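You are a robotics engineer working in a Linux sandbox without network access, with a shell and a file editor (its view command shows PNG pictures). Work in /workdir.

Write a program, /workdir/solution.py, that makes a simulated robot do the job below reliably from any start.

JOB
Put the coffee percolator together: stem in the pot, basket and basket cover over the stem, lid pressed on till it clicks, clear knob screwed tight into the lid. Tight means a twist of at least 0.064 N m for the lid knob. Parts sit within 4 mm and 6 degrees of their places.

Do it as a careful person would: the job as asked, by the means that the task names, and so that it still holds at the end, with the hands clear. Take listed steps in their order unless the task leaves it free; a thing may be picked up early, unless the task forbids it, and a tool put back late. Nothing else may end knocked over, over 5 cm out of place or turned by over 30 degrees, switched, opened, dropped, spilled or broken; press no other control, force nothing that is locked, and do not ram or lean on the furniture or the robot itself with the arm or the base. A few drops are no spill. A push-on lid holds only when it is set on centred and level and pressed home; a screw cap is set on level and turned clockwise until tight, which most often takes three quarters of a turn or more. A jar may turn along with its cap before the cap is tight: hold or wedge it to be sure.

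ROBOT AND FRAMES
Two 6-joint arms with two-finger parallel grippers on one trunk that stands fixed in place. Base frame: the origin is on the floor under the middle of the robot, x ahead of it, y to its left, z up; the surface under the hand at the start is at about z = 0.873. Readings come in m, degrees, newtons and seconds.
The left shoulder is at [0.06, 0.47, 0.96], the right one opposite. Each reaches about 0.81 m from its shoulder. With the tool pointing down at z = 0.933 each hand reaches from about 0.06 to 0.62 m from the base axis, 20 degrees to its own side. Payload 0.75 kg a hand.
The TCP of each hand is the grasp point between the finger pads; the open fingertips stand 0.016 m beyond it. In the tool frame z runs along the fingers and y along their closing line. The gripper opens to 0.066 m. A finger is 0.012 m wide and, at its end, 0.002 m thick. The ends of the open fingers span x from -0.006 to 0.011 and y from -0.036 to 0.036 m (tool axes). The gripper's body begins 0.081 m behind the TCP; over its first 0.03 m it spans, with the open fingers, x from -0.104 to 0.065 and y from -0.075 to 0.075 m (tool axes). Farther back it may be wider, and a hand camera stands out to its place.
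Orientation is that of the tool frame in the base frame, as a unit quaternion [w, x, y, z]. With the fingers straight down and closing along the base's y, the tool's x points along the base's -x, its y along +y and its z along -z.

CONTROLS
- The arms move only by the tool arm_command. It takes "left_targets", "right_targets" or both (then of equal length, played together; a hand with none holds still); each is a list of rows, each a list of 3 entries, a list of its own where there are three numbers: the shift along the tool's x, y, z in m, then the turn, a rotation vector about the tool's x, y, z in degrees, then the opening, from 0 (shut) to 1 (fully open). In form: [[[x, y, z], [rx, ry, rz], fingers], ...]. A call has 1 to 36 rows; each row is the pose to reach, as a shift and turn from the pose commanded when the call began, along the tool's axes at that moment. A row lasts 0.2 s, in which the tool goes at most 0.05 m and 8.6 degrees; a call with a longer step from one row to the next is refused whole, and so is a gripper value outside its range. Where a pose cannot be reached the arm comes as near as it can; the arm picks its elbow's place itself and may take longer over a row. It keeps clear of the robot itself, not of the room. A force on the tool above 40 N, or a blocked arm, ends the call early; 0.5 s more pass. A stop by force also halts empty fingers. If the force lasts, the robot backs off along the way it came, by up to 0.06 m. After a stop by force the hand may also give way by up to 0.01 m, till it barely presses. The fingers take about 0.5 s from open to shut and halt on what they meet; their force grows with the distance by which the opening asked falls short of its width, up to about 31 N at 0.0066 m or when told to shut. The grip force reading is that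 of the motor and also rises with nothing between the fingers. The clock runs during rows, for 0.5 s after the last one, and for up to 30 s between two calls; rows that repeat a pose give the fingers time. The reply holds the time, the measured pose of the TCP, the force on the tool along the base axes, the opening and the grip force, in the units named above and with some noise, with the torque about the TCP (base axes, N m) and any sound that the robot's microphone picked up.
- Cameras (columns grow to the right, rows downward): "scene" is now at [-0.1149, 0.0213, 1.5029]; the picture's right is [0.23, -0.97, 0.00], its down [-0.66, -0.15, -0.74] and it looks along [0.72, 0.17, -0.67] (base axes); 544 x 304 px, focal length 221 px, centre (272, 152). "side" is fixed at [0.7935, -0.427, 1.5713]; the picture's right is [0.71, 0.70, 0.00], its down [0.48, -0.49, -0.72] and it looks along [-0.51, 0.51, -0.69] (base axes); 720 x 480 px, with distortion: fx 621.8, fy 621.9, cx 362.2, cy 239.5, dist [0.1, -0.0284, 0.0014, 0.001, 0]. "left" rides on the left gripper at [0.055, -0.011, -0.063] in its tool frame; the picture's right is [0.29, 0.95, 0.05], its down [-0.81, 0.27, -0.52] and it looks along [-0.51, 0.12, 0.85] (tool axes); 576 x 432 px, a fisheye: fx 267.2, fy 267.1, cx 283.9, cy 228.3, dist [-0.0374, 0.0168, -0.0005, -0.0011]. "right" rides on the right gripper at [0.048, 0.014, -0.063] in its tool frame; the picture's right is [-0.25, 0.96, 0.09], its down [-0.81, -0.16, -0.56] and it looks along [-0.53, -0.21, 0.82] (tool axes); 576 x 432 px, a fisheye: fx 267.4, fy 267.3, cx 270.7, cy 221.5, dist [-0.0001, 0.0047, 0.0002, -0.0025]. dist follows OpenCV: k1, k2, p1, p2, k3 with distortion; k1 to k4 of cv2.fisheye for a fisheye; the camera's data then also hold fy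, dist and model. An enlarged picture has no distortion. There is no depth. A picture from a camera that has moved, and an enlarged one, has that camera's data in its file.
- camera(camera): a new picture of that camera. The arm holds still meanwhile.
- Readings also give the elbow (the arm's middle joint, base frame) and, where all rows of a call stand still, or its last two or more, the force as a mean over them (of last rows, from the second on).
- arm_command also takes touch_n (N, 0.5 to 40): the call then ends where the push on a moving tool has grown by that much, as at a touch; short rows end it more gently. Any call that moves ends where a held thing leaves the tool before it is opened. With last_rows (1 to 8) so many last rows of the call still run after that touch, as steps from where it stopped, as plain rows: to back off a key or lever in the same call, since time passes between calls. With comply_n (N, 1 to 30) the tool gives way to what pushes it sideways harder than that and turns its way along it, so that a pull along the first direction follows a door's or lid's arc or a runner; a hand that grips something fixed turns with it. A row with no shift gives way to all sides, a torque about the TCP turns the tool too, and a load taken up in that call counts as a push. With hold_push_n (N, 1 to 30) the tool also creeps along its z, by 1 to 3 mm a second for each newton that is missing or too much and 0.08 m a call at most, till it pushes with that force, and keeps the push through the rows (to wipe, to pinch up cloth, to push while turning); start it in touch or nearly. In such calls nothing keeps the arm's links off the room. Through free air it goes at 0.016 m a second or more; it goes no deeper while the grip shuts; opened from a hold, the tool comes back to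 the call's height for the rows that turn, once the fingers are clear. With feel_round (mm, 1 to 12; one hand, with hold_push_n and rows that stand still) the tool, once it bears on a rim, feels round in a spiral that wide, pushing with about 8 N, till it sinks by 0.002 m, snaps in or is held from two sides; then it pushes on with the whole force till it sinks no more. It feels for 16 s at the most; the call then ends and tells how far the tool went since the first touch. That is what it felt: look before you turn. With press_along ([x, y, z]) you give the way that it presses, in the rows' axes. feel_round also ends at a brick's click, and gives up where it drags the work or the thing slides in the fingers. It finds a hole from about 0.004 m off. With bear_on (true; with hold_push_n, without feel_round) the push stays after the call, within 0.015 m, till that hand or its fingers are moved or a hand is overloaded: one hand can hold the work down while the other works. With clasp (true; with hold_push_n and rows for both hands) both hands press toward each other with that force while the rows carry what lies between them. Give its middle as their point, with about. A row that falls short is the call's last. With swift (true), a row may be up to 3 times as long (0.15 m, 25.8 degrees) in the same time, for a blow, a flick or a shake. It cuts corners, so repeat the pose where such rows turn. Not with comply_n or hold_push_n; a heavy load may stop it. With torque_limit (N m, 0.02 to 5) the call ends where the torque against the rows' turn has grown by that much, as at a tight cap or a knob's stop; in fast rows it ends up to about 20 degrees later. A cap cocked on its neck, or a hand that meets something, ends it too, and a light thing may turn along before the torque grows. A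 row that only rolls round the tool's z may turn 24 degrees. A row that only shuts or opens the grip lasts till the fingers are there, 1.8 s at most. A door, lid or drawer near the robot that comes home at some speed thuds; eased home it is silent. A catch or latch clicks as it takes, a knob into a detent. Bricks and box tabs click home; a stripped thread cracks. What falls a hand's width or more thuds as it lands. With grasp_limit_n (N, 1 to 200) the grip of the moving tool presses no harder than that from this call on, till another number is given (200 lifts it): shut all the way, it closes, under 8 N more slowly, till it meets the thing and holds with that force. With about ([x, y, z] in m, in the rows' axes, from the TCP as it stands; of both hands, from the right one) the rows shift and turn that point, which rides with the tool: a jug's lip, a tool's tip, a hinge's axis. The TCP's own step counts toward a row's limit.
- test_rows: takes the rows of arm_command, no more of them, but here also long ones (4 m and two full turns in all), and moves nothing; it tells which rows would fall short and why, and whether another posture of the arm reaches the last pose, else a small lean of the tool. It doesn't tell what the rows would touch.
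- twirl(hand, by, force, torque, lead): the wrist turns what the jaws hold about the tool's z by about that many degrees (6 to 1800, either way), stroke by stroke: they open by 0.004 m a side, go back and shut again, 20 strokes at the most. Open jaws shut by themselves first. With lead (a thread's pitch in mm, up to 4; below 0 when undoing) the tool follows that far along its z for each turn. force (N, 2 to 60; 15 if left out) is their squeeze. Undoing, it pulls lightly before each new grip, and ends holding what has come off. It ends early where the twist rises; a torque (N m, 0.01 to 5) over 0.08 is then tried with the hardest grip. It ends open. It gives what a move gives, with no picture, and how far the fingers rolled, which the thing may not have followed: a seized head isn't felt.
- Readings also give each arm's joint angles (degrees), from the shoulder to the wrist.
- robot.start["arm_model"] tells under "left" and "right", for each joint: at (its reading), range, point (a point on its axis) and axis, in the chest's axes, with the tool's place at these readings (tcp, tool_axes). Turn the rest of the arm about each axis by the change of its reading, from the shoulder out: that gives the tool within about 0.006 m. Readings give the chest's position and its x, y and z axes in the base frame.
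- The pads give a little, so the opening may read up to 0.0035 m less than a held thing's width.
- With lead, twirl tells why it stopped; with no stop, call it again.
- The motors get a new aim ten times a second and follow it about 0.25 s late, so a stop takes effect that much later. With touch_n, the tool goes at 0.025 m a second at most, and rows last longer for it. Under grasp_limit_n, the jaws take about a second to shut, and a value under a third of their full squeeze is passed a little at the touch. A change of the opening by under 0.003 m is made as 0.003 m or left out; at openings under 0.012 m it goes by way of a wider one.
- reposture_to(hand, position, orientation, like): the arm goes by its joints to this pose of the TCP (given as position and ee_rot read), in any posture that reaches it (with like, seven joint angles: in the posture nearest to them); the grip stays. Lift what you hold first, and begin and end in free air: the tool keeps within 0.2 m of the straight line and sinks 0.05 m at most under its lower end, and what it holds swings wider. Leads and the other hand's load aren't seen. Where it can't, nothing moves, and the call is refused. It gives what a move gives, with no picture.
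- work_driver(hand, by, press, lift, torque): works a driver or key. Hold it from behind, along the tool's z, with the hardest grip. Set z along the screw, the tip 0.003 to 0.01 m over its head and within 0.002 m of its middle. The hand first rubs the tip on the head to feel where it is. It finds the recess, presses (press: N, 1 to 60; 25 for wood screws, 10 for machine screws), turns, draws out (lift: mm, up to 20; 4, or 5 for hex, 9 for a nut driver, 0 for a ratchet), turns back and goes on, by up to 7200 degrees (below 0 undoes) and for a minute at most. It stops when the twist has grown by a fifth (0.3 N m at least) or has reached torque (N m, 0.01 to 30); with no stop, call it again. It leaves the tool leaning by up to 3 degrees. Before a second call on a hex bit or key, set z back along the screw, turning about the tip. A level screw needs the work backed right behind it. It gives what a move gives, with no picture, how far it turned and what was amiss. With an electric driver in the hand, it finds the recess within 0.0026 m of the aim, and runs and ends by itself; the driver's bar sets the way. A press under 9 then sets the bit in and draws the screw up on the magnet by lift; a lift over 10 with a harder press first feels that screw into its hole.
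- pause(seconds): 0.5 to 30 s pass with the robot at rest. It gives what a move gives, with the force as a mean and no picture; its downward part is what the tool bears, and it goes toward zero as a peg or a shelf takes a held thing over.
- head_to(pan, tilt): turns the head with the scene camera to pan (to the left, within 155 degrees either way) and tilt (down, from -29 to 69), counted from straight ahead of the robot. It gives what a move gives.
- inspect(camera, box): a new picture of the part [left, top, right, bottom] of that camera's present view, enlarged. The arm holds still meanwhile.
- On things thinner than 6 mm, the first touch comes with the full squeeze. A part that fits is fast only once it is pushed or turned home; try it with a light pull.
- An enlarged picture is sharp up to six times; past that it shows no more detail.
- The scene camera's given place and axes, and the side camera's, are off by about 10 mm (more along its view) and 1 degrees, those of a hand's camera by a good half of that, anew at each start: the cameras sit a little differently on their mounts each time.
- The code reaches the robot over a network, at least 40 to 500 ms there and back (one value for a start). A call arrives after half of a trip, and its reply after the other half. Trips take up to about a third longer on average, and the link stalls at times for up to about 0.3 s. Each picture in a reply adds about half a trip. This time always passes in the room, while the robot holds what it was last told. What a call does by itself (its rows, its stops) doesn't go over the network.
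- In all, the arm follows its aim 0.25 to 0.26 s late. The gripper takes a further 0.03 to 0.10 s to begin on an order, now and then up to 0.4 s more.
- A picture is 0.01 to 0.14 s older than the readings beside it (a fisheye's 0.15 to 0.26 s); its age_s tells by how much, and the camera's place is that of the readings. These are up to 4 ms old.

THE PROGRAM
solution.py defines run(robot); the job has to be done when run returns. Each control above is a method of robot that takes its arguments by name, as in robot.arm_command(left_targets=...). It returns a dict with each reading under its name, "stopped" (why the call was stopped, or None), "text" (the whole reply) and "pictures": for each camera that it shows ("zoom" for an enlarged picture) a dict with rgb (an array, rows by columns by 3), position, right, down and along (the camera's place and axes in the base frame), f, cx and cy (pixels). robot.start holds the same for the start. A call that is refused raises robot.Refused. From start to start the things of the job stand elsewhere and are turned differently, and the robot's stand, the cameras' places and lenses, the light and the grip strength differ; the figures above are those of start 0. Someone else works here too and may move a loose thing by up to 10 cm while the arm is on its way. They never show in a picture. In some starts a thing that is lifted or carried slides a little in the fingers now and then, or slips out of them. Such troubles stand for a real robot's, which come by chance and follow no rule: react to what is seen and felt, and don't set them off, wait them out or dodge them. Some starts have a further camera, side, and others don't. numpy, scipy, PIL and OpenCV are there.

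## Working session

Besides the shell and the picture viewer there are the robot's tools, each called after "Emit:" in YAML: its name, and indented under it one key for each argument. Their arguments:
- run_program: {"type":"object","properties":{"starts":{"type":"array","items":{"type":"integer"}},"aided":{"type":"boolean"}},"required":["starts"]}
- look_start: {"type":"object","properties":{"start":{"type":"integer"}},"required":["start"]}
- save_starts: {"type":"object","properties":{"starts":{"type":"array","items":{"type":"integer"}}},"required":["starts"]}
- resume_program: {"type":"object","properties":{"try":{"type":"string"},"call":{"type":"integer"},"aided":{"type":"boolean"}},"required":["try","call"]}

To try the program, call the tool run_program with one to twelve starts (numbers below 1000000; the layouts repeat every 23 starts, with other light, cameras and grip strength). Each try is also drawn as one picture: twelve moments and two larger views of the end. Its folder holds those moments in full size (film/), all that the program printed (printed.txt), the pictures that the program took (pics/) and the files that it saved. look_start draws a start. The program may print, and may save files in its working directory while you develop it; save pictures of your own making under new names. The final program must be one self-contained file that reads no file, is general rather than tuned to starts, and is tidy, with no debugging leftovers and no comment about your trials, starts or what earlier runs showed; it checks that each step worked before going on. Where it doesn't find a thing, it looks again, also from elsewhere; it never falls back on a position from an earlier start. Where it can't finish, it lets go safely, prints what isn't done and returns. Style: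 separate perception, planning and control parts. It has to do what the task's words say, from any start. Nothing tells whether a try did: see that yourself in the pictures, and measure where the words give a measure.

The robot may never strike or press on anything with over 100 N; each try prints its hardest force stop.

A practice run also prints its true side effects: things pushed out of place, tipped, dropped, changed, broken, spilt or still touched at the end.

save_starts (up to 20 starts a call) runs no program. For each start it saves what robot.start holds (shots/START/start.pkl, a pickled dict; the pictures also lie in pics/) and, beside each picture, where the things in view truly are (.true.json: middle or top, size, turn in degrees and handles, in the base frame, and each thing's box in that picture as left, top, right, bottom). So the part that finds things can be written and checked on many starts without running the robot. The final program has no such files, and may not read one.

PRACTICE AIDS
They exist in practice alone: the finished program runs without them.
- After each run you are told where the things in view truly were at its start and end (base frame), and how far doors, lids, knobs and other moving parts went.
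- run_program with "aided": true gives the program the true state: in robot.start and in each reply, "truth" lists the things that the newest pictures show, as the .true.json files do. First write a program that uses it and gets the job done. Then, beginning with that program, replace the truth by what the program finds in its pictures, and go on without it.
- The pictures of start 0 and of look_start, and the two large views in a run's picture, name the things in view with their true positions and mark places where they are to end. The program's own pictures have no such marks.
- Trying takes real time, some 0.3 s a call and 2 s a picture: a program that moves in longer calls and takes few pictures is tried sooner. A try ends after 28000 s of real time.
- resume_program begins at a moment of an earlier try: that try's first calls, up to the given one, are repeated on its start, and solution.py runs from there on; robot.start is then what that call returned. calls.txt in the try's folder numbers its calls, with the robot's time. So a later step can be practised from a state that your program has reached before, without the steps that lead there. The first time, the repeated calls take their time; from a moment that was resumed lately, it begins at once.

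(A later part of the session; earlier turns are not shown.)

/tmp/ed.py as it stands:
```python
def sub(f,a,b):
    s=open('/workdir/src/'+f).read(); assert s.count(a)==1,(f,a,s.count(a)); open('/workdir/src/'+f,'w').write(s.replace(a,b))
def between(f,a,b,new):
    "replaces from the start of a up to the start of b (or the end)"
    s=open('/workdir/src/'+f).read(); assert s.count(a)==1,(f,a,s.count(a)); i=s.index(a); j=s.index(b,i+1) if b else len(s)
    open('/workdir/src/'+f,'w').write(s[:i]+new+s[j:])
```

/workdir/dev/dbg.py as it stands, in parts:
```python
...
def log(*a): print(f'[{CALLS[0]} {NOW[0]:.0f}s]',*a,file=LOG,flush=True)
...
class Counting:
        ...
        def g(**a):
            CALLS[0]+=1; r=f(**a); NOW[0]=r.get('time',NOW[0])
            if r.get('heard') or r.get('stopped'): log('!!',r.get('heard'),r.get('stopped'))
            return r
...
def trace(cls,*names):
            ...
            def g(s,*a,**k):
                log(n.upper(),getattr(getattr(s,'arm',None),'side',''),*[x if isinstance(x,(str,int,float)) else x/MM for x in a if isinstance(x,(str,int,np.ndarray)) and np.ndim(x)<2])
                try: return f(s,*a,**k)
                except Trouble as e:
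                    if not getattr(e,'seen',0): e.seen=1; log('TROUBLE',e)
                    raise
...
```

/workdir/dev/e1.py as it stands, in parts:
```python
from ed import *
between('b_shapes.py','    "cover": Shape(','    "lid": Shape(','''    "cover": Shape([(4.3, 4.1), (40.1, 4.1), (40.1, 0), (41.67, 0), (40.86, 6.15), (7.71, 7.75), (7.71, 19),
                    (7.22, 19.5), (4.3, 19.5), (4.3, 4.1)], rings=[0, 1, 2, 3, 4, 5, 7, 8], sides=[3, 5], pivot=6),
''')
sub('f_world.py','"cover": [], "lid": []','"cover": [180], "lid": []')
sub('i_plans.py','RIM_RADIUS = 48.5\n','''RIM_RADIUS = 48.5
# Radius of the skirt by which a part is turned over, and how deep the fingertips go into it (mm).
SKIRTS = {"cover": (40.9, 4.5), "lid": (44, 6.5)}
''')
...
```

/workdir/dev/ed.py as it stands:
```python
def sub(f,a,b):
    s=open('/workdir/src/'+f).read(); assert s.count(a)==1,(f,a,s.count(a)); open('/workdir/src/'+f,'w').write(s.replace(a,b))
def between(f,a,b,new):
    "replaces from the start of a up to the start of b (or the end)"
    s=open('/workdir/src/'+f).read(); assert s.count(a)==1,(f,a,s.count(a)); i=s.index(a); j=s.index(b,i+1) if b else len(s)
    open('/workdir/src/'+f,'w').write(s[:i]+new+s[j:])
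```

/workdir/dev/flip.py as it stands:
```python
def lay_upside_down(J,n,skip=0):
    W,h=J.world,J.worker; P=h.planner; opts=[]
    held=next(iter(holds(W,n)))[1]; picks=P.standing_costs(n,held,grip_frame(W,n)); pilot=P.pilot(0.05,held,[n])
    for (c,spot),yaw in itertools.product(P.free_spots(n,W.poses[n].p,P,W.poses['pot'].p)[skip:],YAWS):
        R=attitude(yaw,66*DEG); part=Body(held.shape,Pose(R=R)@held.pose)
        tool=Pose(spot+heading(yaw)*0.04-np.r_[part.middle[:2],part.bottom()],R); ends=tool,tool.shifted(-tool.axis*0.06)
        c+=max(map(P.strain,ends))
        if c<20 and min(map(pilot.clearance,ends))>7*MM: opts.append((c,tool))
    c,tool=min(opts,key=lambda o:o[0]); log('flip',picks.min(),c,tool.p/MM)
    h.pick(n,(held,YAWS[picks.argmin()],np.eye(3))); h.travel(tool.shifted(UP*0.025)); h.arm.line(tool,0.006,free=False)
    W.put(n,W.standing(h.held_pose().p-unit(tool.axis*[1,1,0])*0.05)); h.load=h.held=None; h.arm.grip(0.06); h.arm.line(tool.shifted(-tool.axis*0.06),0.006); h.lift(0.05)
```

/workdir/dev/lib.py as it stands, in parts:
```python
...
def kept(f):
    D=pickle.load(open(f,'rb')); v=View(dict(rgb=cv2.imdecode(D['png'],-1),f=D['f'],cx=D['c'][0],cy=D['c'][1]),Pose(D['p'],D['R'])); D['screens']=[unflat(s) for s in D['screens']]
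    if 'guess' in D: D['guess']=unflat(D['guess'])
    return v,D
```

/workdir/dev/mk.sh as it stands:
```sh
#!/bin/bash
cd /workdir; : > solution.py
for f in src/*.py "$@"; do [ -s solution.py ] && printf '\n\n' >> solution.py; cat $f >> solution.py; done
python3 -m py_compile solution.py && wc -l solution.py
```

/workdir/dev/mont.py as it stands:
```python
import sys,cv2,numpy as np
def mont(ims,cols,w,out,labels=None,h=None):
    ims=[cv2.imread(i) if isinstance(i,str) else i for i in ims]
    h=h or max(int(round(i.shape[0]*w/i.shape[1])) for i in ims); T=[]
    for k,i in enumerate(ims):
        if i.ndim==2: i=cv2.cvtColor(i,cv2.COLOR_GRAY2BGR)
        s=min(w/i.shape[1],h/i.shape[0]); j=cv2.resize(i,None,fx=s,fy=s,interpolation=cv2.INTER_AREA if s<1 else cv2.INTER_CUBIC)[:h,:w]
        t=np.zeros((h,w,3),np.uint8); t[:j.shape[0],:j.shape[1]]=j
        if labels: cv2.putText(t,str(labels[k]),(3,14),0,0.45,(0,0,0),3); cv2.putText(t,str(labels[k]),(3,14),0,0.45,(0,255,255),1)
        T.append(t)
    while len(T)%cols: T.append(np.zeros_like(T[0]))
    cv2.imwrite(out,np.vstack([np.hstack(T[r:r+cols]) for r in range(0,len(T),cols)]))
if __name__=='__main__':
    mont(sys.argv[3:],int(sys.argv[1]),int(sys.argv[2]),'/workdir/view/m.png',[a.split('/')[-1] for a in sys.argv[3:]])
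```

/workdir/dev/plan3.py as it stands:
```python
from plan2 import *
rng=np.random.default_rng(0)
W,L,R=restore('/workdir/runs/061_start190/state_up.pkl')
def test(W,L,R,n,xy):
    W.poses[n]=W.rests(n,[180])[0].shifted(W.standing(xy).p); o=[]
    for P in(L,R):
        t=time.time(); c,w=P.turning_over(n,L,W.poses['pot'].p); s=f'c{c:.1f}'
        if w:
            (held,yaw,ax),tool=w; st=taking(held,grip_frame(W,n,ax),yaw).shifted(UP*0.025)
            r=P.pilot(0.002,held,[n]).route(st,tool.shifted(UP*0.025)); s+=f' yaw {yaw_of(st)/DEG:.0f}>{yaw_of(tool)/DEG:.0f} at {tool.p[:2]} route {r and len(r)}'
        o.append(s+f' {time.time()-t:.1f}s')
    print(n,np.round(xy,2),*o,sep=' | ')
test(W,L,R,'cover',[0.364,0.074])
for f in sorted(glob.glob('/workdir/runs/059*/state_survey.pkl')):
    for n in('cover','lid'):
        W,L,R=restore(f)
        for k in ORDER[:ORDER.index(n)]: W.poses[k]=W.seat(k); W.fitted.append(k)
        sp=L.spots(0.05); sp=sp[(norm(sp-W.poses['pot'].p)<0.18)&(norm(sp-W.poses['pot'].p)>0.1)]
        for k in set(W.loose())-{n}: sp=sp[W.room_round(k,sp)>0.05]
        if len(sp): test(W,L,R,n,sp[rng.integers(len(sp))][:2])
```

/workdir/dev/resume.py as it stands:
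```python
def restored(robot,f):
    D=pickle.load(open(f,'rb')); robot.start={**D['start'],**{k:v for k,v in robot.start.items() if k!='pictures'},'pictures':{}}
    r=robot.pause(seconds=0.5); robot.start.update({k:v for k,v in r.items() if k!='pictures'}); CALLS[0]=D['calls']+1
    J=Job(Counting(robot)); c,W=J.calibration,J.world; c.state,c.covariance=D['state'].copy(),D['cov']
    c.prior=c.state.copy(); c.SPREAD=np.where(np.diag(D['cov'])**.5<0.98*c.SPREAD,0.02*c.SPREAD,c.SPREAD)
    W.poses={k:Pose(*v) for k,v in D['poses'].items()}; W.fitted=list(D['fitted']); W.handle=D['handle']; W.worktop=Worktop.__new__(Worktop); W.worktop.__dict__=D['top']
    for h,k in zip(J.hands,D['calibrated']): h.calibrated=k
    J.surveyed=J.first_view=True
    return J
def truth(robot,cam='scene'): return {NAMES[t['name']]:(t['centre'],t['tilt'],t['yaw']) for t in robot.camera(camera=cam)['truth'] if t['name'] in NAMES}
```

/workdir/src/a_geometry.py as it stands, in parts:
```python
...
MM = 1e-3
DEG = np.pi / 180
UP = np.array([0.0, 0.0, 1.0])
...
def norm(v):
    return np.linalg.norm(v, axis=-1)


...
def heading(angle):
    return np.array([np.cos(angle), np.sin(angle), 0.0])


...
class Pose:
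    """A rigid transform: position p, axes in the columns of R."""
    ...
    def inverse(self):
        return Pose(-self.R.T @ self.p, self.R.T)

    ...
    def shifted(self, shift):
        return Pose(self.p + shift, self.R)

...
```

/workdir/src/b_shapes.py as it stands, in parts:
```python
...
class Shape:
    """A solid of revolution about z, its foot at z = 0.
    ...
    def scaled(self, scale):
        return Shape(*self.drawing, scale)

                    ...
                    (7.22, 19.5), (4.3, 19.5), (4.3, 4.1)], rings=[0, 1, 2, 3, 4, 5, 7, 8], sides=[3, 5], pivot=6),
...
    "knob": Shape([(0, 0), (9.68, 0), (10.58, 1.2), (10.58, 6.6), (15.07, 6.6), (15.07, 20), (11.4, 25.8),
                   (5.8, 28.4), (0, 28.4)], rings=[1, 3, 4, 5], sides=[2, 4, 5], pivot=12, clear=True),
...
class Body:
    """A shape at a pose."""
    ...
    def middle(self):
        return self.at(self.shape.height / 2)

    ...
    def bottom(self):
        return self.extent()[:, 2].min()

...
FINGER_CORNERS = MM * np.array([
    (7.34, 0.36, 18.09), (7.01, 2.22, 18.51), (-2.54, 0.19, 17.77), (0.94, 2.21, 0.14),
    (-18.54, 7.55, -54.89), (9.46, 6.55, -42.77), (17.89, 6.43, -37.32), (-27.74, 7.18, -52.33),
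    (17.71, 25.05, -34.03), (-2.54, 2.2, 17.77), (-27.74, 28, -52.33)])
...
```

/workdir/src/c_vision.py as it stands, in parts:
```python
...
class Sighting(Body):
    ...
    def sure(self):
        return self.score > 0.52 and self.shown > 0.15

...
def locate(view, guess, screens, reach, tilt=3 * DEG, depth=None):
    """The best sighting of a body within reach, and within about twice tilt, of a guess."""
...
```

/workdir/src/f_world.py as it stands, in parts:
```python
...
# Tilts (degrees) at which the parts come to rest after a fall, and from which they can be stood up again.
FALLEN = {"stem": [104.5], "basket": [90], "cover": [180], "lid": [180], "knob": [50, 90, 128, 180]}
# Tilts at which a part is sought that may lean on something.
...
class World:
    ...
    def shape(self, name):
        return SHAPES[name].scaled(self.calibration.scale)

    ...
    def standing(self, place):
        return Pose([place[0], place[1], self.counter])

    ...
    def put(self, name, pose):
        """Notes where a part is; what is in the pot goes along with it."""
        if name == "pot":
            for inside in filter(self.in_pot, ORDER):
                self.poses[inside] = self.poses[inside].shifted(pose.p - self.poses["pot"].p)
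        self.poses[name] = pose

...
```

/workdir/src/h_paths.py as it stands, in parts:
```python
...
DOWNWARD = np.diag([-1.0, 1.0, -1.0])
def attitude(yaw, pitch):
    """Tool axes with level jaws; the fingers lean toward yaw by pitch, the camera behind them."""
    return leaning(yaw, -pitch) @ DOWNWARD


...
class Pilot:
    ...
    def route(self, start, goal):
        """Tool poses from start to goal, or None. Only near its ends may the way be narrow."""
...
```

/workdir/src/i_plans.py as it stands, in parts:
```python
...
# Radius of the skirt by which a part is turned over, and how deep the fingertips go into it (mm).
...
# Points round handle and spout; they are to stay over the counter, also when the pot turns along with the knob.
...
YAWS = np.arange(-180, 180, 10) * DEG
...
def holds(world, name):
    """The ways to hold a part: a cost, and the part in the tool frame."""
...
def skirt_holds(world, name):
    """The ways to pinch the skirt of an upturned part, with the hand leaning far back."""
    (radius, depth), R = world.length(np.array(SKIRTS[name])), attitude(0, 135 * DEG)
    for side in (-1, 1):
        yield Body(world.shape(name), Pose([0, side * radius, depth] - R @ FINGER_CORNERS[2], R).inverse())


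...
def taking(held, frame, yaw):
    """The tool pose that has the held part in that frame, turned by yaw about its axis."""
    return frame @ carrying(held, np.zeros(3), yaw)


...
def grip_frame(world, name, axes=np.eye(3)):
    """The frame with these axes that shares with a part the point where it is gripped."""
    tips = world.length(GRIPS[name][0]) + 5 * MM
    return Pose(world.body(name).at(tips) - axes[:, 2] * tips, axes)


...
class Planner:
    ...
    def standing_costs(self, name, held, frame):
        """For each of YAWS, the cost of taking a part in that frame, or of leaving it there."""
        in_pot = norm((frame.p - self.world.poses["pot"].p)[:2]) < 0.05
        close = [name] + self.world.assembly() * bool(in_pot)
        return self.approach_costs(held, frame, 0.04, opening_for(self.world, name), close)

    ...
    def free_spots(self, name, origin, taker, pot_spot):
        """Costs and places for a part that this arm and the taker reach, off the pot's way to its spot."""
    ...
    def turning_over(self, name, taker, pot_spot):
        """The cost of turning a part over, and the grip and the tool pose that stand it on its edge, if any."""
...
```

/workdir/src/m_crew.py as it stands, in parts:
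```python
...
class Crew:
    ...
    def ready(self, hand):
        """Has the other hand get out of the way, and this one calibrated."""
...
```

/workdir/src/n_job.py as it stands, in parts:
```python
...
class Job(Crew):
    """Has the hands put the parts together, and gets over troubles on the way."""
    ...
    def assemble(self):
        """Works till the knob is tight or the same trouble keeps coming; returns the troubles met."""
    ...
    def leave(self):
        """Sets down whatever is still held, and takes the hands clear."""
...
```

View /workdir/view/m.png

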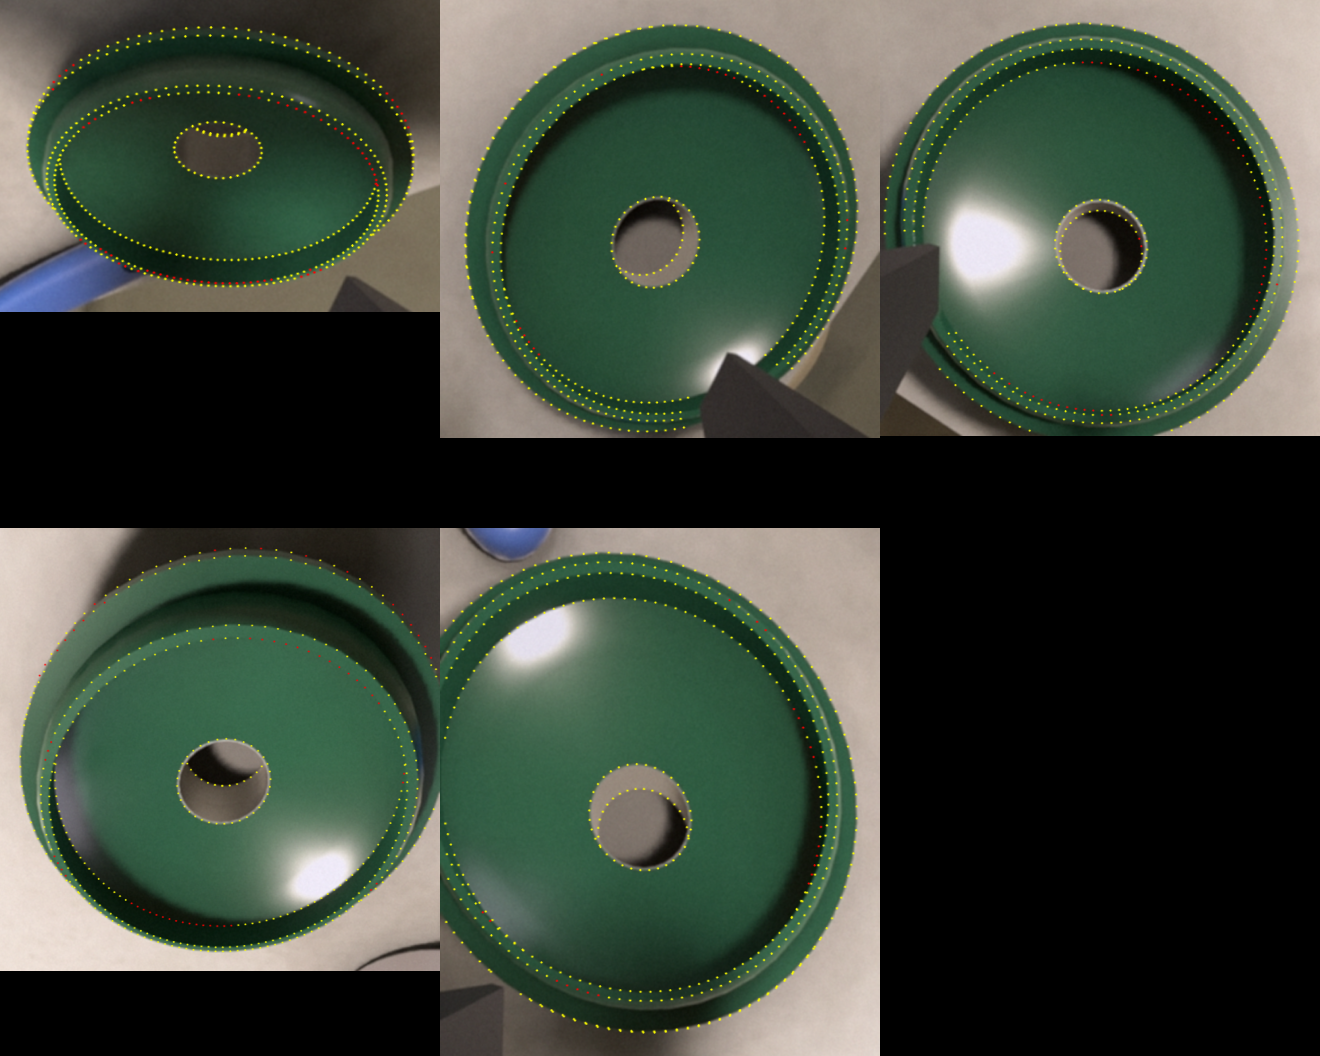

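```bash
cd /workdir/dev && cat > e2.py <<'EOF'
from ed import *
between('b_shapes.py','    "lid": Shape(','    "knob": Shape(','''    "lid": Shape([(11.3, 17.3), (41.7, 8.3), (41.7, 0), (43.7, 0), (46, 1.3), (46, 7.6), (50, 7.6), (50.15, 9.7),
                  (32.2, 17.3), (18.14, 20.25), (18.14, 32.6), (17.7, 33.1), (12.37, 33.1), (11.3, 31.65),
                  (11.3, 17.3)], rings=[0, 1, 2, 3, 6, 7, 9, 10, 12, 13], sides=[9], pivot=10),
''')
sub('f_world.py','"cover": [180], "lid": []','"cover": [180], "lid": [180]')
sub('i_plans.py','"lid": (44, 6.5)','"lid": (43.8, 7)')
EOF
python3 e2.py; cat > cmp_shapes.py <<'EOF'
from lib import *
OLD={"cover": Shape([(4.3, 4), (41.67, 0), (40.86, 6.15), (7.71, 7.75), (7.71, 19), (7.22, 19.5),(4.3, 19.5), (4.3, 4)], rings=[1, 2, 3, 5, 6], sides=[1, 3], pivot=6),
    "lid": Shape([(11.3, 15), (44.6, 0), (46, 7.6), (50, 7.6), (50.15, 9.7), (32.2, 17.3),(18.14, 20.25), (18.14, 32.6), (17.7, 33.1), (12.37, 33.1), (11.3, 31.65), (11.3, 15)],rings=[3, 4, 6, 7, 9, 10], sides=[6], pivot=10)}
n=sys.argv[1]; R=[]
for f in sorted(glob.glob(f'/workdir/runs/05[69]*/v[0-9][0-9][0-9]_{n}.pkl')):
    v,D=kept(f); g=D['guess']; sc=g.shape.scale
    a=locate(v,Body(OLD[n].scaled(sc),g.pose),D['screens'],D['reach']); b=locate(v,g,D['screens'],D['reach'])
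    up=locate(v,Body(g.shape,Pose(g.top,DOWNWARD)),D['screens'],0.016,5*DEG) if a.shown>0.9 else None
    if a.sure(): R.append([a.score,b.score,*abs(b.top-a.top)/MM,up.score if up else np.nan])
    if a.sure() and (b.score<a.score-0.06 or norm(b.top-a.top)>0.8*MM or (up and up.score>b.score-0.05)): print(f[14:],np.array(R[-1]))
R=np.array(R); print(n,len(R)); print(np.nanpercentile(np.c_[R,R[:,1]-R[:,0],R[:,1]-R[:,5]],[0,5,50,95,100],axis=0))
EOF
(timeout 550 python3 cmp_shapes.py lid > /tmp/l.txt 2>&1 &  timeout 550 python3 cmp_shapes.py cover > /tmp/c.txt 2>&1; wait); cat /tmp/l.txt /tmp/c.txt
```

```text
lid 322
[[ 0.677  0.665  0.     0.     0.     0.231 -0.054  0.326]
 [ 0.763  0.742  0.     0.     0.     0.27  -0.029  0.38 ]
 [ 0.858  0.855  0.002  0.002  0.007  0.326  0.     0.507]
 [ 0.906  0.907  0.03   0.026  0.039  0.463  0.008  0.605]
 [ 0.931  0.935  0.471  0.167  0.531  0.524  0.018  0.659]]
056_start182/v004_cover.pkl [0.768 0.673 0.008 0.041 0.036 0.412]
059_start203/v012_cover.pkl [0.746 0.731 0.962 1.035 5.612 0.432]
cover 233
[[ 0.528  0.528  0.     0.     0.     0.343 -0.095  0.126]
 [ 0.647  0.647  0.     0.     0.     0.368 -0.008  0.149]
 [ 0.75   0.749  0.     0.     0.     0.448  0.     0.298]
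 [ 0.919  0.919  0.01   0.011  0.032  0.766  0.     0.404]
 [ 0.956  0.949  0.962  1.035  5.612  0.784  0.014  0.431]]
```

```bash
cd /workdir && tail -1 runs/063_start190/calls.txt; cat > dev/t_up3.py <<'EOF'
def run(robot):
    J=restored(robot,'/workdir/runs/063_start190/state_up.pkl'); W=J.world; W.fitted.remove('cover'); W.put('cover',W.standing([0.371,0.083]))
    n='lid'; J.missing={n}; J.elusive={n}; J.moved=['pot']
    trace(Hand,'turn_over'); t=J.assemble(); J.leave(); log('END',t)
EOF
dev/mk.sh dev/dbg.py dev/resume.py dev/t_up3.py
```

```text
257 594.8 s arm_command
2664 solution.py
```

Emit:
resume_program:
  try: "063_start190"
  call: 257

```text
start 190: the program ran to its end; ended at 985 s after 188 calls; force stops 0; side effects: none; picture: runs/064_start190/film.png
truly, at the start (base frame, m): percolator pot middle [0.498, 0.128, 0.941], turned -147.0 degrees; percolator stem middle [0.336, 0.286, 0.945], turned 45.0 degrees; percolator basket middle [0.38, -0.108, 0.895], turned -155.0 degrees; basket cover middle [0.343, 0.113, 0.882], turned -111.0 degrees; percolator lid middle [0.454, 0.288, 0.889], turned 155.0 degrees; lid knob middle [0.416, 0.018, 0.887], turned 58.0 degrees; dial middle [0.562, 0.286, 0.92], turned to 0.0 degrees (shut 0.0, open 355.0); kitchen timer middle [0.562, 0.286, 0.89], turned -48.0 degrees; utensil drawer middle [0.423, 0.065, 0.743], slid to 0.0 (shut 0.0, open 0.36); enamel mug middle [0.654, -0.395, 0.91], turned -124.0 degrees
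truly, at the end (base frame, m): percolator pot middle [0.379, 0.185, 0.941], turned -169.0 degrees; percolator stem middle [0.39, 0.188, 0.949], turned -8.0 degrees; percolator basket middle [0.39, 0.188, 0.964], turned -164.0 degrees; basket cover middle [0.391, 0.188, 0.992], turned -91.0 degrees; percolator lid middle [0.392, 0.187, 1.018], turned -10.0 degrees; lid knob middle [0.392, 0.187, 1.043], turned -59.0 degrees; dial middle [0.562, 0.286, 0.92], turned to 0.0 degrees (shut 0.0, open 355.0); kitchen timer middle [0.562, 0.286, 0.89], turned -48.0 degrees; enamel mug middle [0.605, -0.253, 0.91], turned 151.0 degrees; dish brush middle [0.61, 0.396, 0.891], turned 6.0 degrees
truly, parts that move: dial turns from 0 (shut) to 355 (open) degrees: 0 at the start, 0 to 0 on the way, 0 at the end; utensil drawer slides from 0 (shut) to 360 (open) mm: 0 at the start, 0 to 0 on the way, 0 at the end
```

```bash
cd /workdir && grep -n -E "lid|TURN|TROUBLE|END|!!" runs/064_start190/log.txt | cut -c1-150 | head -40; cat dev/t_full.py; cat dev/brief.sh
```

```text
1:[205 604s]   v1 find lid left rests 1 None
2:[205 604s]   v2 find lid left rests 1 lk 1.14 [446.1 341.7 903.5] -1.00
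3:[207 609s]   v3 lid sc 0.38 sh 1.00 lk 0.70 r16 d [-0.1 -0.2 17. ] tilt [-0.8 -2.2]
4:[207 609s]   v4 lid sc 0.82 sh 1.00 lk 1.44 r16 d [-0.5 -1.   0.7] tilt [-0.   0.1]
16:[252 694s] TURN_OVER left lid
17:[254 702s]   v16 lid sc 0.79 sh 0.69 lk 1.45 r15 d [-0.9 -1.  -0.4] tilt [0.2 0. ]
18:[260 711s]   v17 lid sc 0.68 sh 0.66 lk 1.24 r10 d [-3.3 -0.   1.9] tilt [ 1.6 -3.3]
19:[268 734s]   v18 find lid left rests 1 lk 1.41 [450.5 311.3 870.9] 1.00
20:[270 738s]   v19 lid sc 0.84 sh 1.00 lk 1.48 r16 d [-0.4  0.   0.1] tilt [-0.  -0.2]
21:[270 738s]   v20 lid sc 0.29 sh 1.00 lk 0.50 r16 d [ 7.9 10.1 -0.6] tilt [ 0.  -0.1]
22:[273 751s]   v21 lid sc 0.89 sh 0.95 lk 1.55 r15 d [0.5 1.  0.2] tilt [ 0.  -0.1]
23:[279 760s]   v22 lid sc 0.87 sh 0.83 lk 1.53 r8 d [-0.4  0.1 -0. ] tilt [ 0.3 -0.4]
25:[282 766s]   v24 lid sc 0.86 sh 0.83 lk 1.50 r8 d [-0.1  0.2 -0.2] tilt [ 0.3 -0.1]
26:[284 770s]   v25 lid sc 0.86 sh 0.84 lk 1.51 r8 d [-0.1 -0.5  0.1] tilt [-0.3  0. ]
27:[294 788s] !! snap None
87:[320 859s]   v85 lid sc 0.79 sh 1.00 lk 1.40 r15 d [ 1.1 -1.   0.9] tilt [-0.2 -0.2]
88:[321 859s]   v86 lid sc 0.78 sh 0.96 lk 1.42 r5 d [-0.1  0.1  0.2] tilt [-0.2 -0.1]
90:[335 887s]   v88 lid sc 0.75 sh 0.96 lk 1.35 r10 d [ 0.6  1.  -0.1] tilt [0.2 0.3]
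91:[366 948s]   v89 lid sc 0.69 sh 0.92 lk 1.23 r10 d [-1.1  1.8  0.2] tilt [ 0.2 -0.1]
92:[387 985s] END ['the knob is not where it was expected']
trace(Scout,'calibrate','face'); trace(Job,'survey','seek','seek_in_pot','relocate','recover','put_aside')
trace(Hand,'take','set_down','draw_pot','set_in','let_go','seated','turn_knob','press_home','give_up_load')
def after(cls,n,fn):
    f=getattr(cls,n)
    def g(s,*a,**k):
        r=f(s,*a,**k); fn(s,r,*a); return r
    setattr(cls,n,g)
def pit(h): return round(np.arctan2(-h.pose.axis[0],-h.pose.axis[2])/DEG)
after(Arm,'settle',lambda s,r,*a:log('  settle',r/MM))
after(Hand,'take',lambda s,r,n,h,*y:log('  took gap %.1f pitch %d'%(s.arm.gap/MM,pit(h)),'q',s.arm.q/DEG))
after(Hand,'lower',lambda s,r,e,d:log('  lower',r,'miss',s.arm.miss(e.shifted(-UP*d),s.held.pose.p)[:3]/MM,'depth %.1f'%(d/MM),'q',s.arm.q/DEG))
after(Hand,'aim_for',lambda s,r,n,y:log('  aim',(r-s.world.poses['pot'].p)/MM,'potz %.1f'%((s.world.poses['pot'].p[2]-s.world.counter)/MM)))
after(Hand,'turn_knob',lambda s,r,t,f:log('  twists',r,len(t),[round(x*100) for x in t[-16:]]))
after(Hand,'seated',lambda s,r,n:log('  seated',n,r))
after(Scout,'face',lambda s,r,*a:r or log('  face False'))
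after(Job,'survey',lambda s,r:dump(s,'survey'))
LAST=[0]; after(Camera,'look',lambda s,r,*a:LAST.__setitem__(0,r))
_examine=Scout.examine
def examine(s,name,place,tilts,reach):
    DEPTH[0]+=1; v,g=_examine(s,name,place,tilts,reach); DEPTH[0]-=1; S=s.screens(name)
    snap(v,[g] if g else [],S,'exam_'+name); keep(v,'exam_'+name,name=name,scale=s.calibration.scale,place=place,tilts=tilts,reach=reach,screens=[flat(x) for x in S])
    log(f'  v{NP[0]} examine {name}',g and f'sc {g.score:.2f} sh {g.shown:.2f} {g.middle/MM} tilt {angle_between(UP,g.pose.axis)/DEG:.0f} way {bearing(g.pose.axis)/DEG:.0f}'); return v,g
Scout.examine=examine
_step=Job.step
def step(s):
    if s.surveyed and not any(h.load for h in s.hands) and not s.upset: dump(s,'c%03d'%CALLS[0])
    try: _step(s)
    except Trouble as e:
        if not getattr(e,'seen',0): log('TROUBLE',e)
        raise
Job.step=step
_run=run
def run(robot):
    _run(Counting(robot)); log('END')
#!/bin/bash
# short digest of runs
for d in /workdir/runs/$1*; do echo "== $(basename $d) $(tail -1 $d/log.txt | cut -c1-60) $(tail -1 $d/printed.txt 2>/dev/null| cut -c1-100)"; grep -E "TROUBLE|!!|SEEK|RELOCATE|False|twists True" $d/log.txt | grep -vE "twists False|snap None|RELOCATE|TROUBLE.*was stopped|^.[23]. [0-9]*s. SEEK  knob" | cut -c1-130 | uniq -f2 | head -${2:-14}; done
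```

```bash
cd /workdir && sed -n '27,34p;80,87p' runs/064_start190/log.txt | cut -c1-150; python3 dev/mont.py 3 400 runs/064_start190/v02[678]_*.jpg
```

```text
[294 788s] !! snap None
[299 800s]   v26 knob sc 0.11 sh 1.00 lk 0.01 r15 d [  6.5 -12.6 -18.3] tilt [ 0.8 -0. ]
[305 817s]   v27 find knob left rests 1 lk 1.13 [469.7  30.6 893.7] 1.00
[307 822s]   v28 knob sc 0.76 sh 1.00 lk 1.67 r16 d [ 1.3 -1.7 -0.3] tilt [-0.9  0.3]
[307 822s]   v29 knob sc 0.42 sh 1.00 lk 0.83 r16 d [  8.8  -3.4 -40.1] tilt [42.8 -1.9]
[307 822s]   v30 knob sc 0.43 sh 1.00 lk 0.85 r16 d [  5.1  -2.4 -19.1] tilt [37.7 15.5]
[307 822s]   v31 knob sc 0.40 sh 1.00 lk 0.84 r16 d [ 10.5  -3.6 -33.7] tilt [27.8 29.7]
[307 822s]   v32 knob sc 0.39 sh 1.00 lk 0.73 r16 d [ 2.1  0.4 -4.9] tilt [12.7 40.5]
[307 822s]   v78 knob sc 0.43 sh 1.00 lk 0.89 r16 d [  4.7  -3.5 -24. ] tilt [  1.1 -41.5]
[307 822s]   v79 knob sc 0.45 sh 1.00 lk 0.93 r16 d [  9.4  -9.4 -33.9] tilt [ 19.3 -38.3]
[307 822s]   v80 knob sc 0.49 sh 1.00 lk 1.04 r16 d [  3.8  -3.6 -17. ] tilt [ 30.4 -30.9]
[307 822s]   v81 knob sc 0.45 sh 1.00 lk 1.05 r16 d [  7.4  -4.5 -18. ] tilt [ 40.5 -19.1]
[307 822s]   v82 knob sc 0.66 sh 1.00 lk 1.45 r16 d [  2.3  -2.2 -17.7] tilt [ 4.9 -2.2]
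[309 839s]   v83 knob sc 0.77 sh 1.00 lk 0.83 r15 d [ 0.1 -0.6  1. ] tilt [-0.1 -0.8]
[318 853s]   v84 knob sc 0.73 sh 0.85 lk 1.64 r8 d [-0.4 -0.1  0.6] tilt [ 0.  -0.4]
[320 859s]   v85 lid sc 0.79 sh 1.00 lk 1.40 r15 d [ 1.1 -1.   0.9] tilt [-0.2 -0.2]
```

View /workdir/view/m.png

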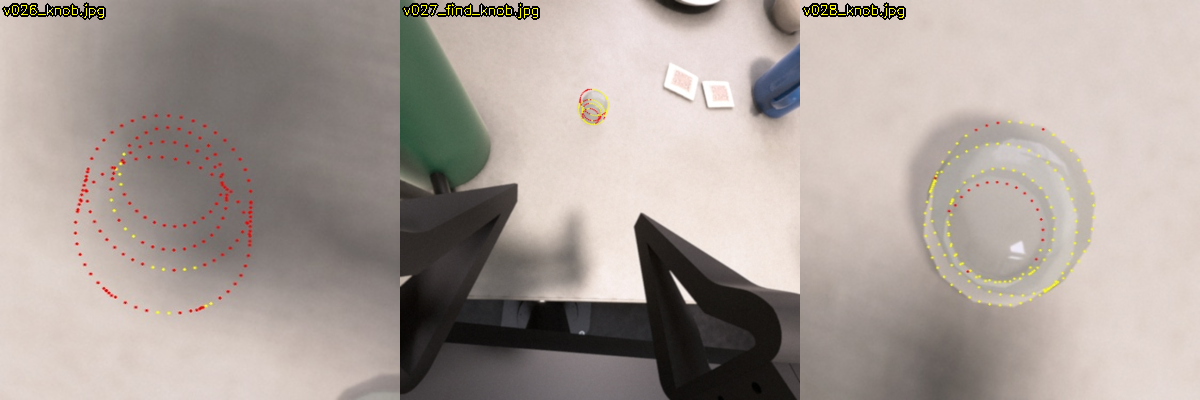

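```bash
cd /workdir/dev && cat > e3.py <<'EOF'
from ed import *
between('i_plans.py','# Radius of the skirt','# Points round handle','''# An upturned part is pinched by its skirt: the radius of that, and how deep the fingertips go into it (mm).
SKIRTS = {"cover": (40.9, 4.5), "lid": (43.8, 7)}
# The hand's pitch as it pinches a skirt, and as it stands that part on its edge.
PINCH_PITCH, EDGE_PITCH = -45 * DEG, 64 * DEG
''')
between('i_plans.py','def skirt_holds','def carrying','''def skirt_holds(world, name):
    """The ways to hold an upturned part: the part in the tool frame."""
    radius, depth = map(world.length, SKIRTS[name])
    R = attitude(0, PINCH_PITCH + np.pi)
    for side in (-1, 1):
        yield Body(world.shape(name), Pose([0, side * radius, depth] - R @ FINGER_CORNERS[2], R).inverse())


def on_edge(held, spot, yaw):
    """The tool pose that stands a part held by its skirt on its edge, from where it tips over onto that spot."""
    R = attitude(yaw, EDGE_PITCH)
    part = Body(held.shape, Pose(R=R) @ held.pose)
    return Pose(spot + heading(yaw) * held.shape.radius - np.r_[part.middle[:2], part.bottom()], R)


''')
between('i_plans.py','    def turning_over','\n\ndef plan_pot_move','''    def turning_over(self, name, taker, pot_spot):
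        """The cost of turning a part over, and the grip and the pose of release for it, if there are any."""
        frame, best = grip_frame(self.world, name, DOWNWARD), (np.inf, None)
        spots = self.free_spots(name, frame.p, taker, pot_spot)
        for held in skirt_holds(self.world, name):
            picks, pilot = self.standing_costs(name, held, frame), self.pilot(0.02, held, [name])
            lifted = taking(held, frame, YAWS[picks.argmin()]).shifted(UP * 0.025)
            for (cost, spot), yaw in itertools.product(spots, YAWS):
                release = on_edge(held, spot, yaw)
                ends = release, release.shifted(-release.axis * 0.06)
                cost += picks.min() + max(map(self.strain, ends))
                if (cost < best[0] and min(map(pilot.clearance, ends)) > 7 * MM
                        and pilot.route(lifted, release.shifted(UP * 0.025))):
                    best = (cost, ((held, YAWS[picks.argmin()], frame.R), release))
        return best
''')
EOF
python3 e3.py; python3 plan3.py | cut -c1-150 | head -12; cat > t_sab.py <<'EOF'
trace(Hand,'turn_over')
_fetch=Job.fetch; DONE=set()
def fetch(s,name):
    if name in('cover','lid') and name not in DONE:
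        DONE.add(name); W,P=s.world,s.worker.planner
        if P.standing_costs(name,next(iter(holds(W,name)))[1],grip_frame(W,name)).min()<6:
            s.ready(s.worker); lay_upside_down(s,name,1); s.missing.add(name); s.elusive.add(name); return
        log('no flip',name)
    _fetch(s,name)
Job.fetch=fetch
EOF
cd ..; dev/mk.sh dev/dbg.py dev/t_full.py dev/flip.py dev/t_sab.py
```

```text
cover | [0.36 0.07] | c0.6 yaw -130>30 at [0.386 0.05 ] route 47 0.4s | c0.7 yaw -60>-10 at [0.353 0.023] route 32 0.2s
cover | [0.65 0.11] | c6.6 yaw -180>40 at [0.414 0.097] route 70 0.9s | cinf 0.1s
lid | [0.6  0.12] | c6.6 yaw -240>60 at [0.402 0.223] route 47 0.9s | cinf 0.1s
cover | [ 0.46 -0.14] | c8.2 yaw -230>-70 at [ 0.395 -0.017] route 33 51.2s | c0.9 yaw -80>-30 at [ 0.345 -0.067] route 29 0.2s
lid | [ 0.39 -0.03] | c0.5 yaw 80>40 at [0.362 0.127] route 30 0.2s | c0.6 yaw -220>30 at [0.403 0.136] route 51 0.7s
cover | [0.49 0.21] | c0.8 yaw -180>60 at [0.458 0.242] route 58 1.0s | cinf 0.1s
lid | [0.38 0.  ] | c0.4 yaw 60>30 at [0.363 0.078] route 21 0.3s | c0.3 yaw -40>-20 at [ 0.404 -0.03 ] route 21 0.2s
cover | [0.45 0.06] | c0.8 yaw -160>30 at [0.489 0.09 ] route 53 0.5s | c0.9 yaw -80>-10 at [0.44  0.008] route 52 0.2s
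lid | [0.43 0.04] | c0.7 yaw -170>30 at [0.495 0.09 ] route 50 0.4s | c0.6 yaw -80>-30 at [ 0.475 -0.134] route 36 0.3s
cover | [0.4  0.23] | c0.6 yaw -90>-130 at [0.345 0.247] route 33 0.3s | cinf 0.1s
lid | [0.64 0.18] | cinf 0.2s | cinf 0.1s
cover | [0.56 0.08] | cinf 0.2s | cinf 0.1s
2717 solution.py
```

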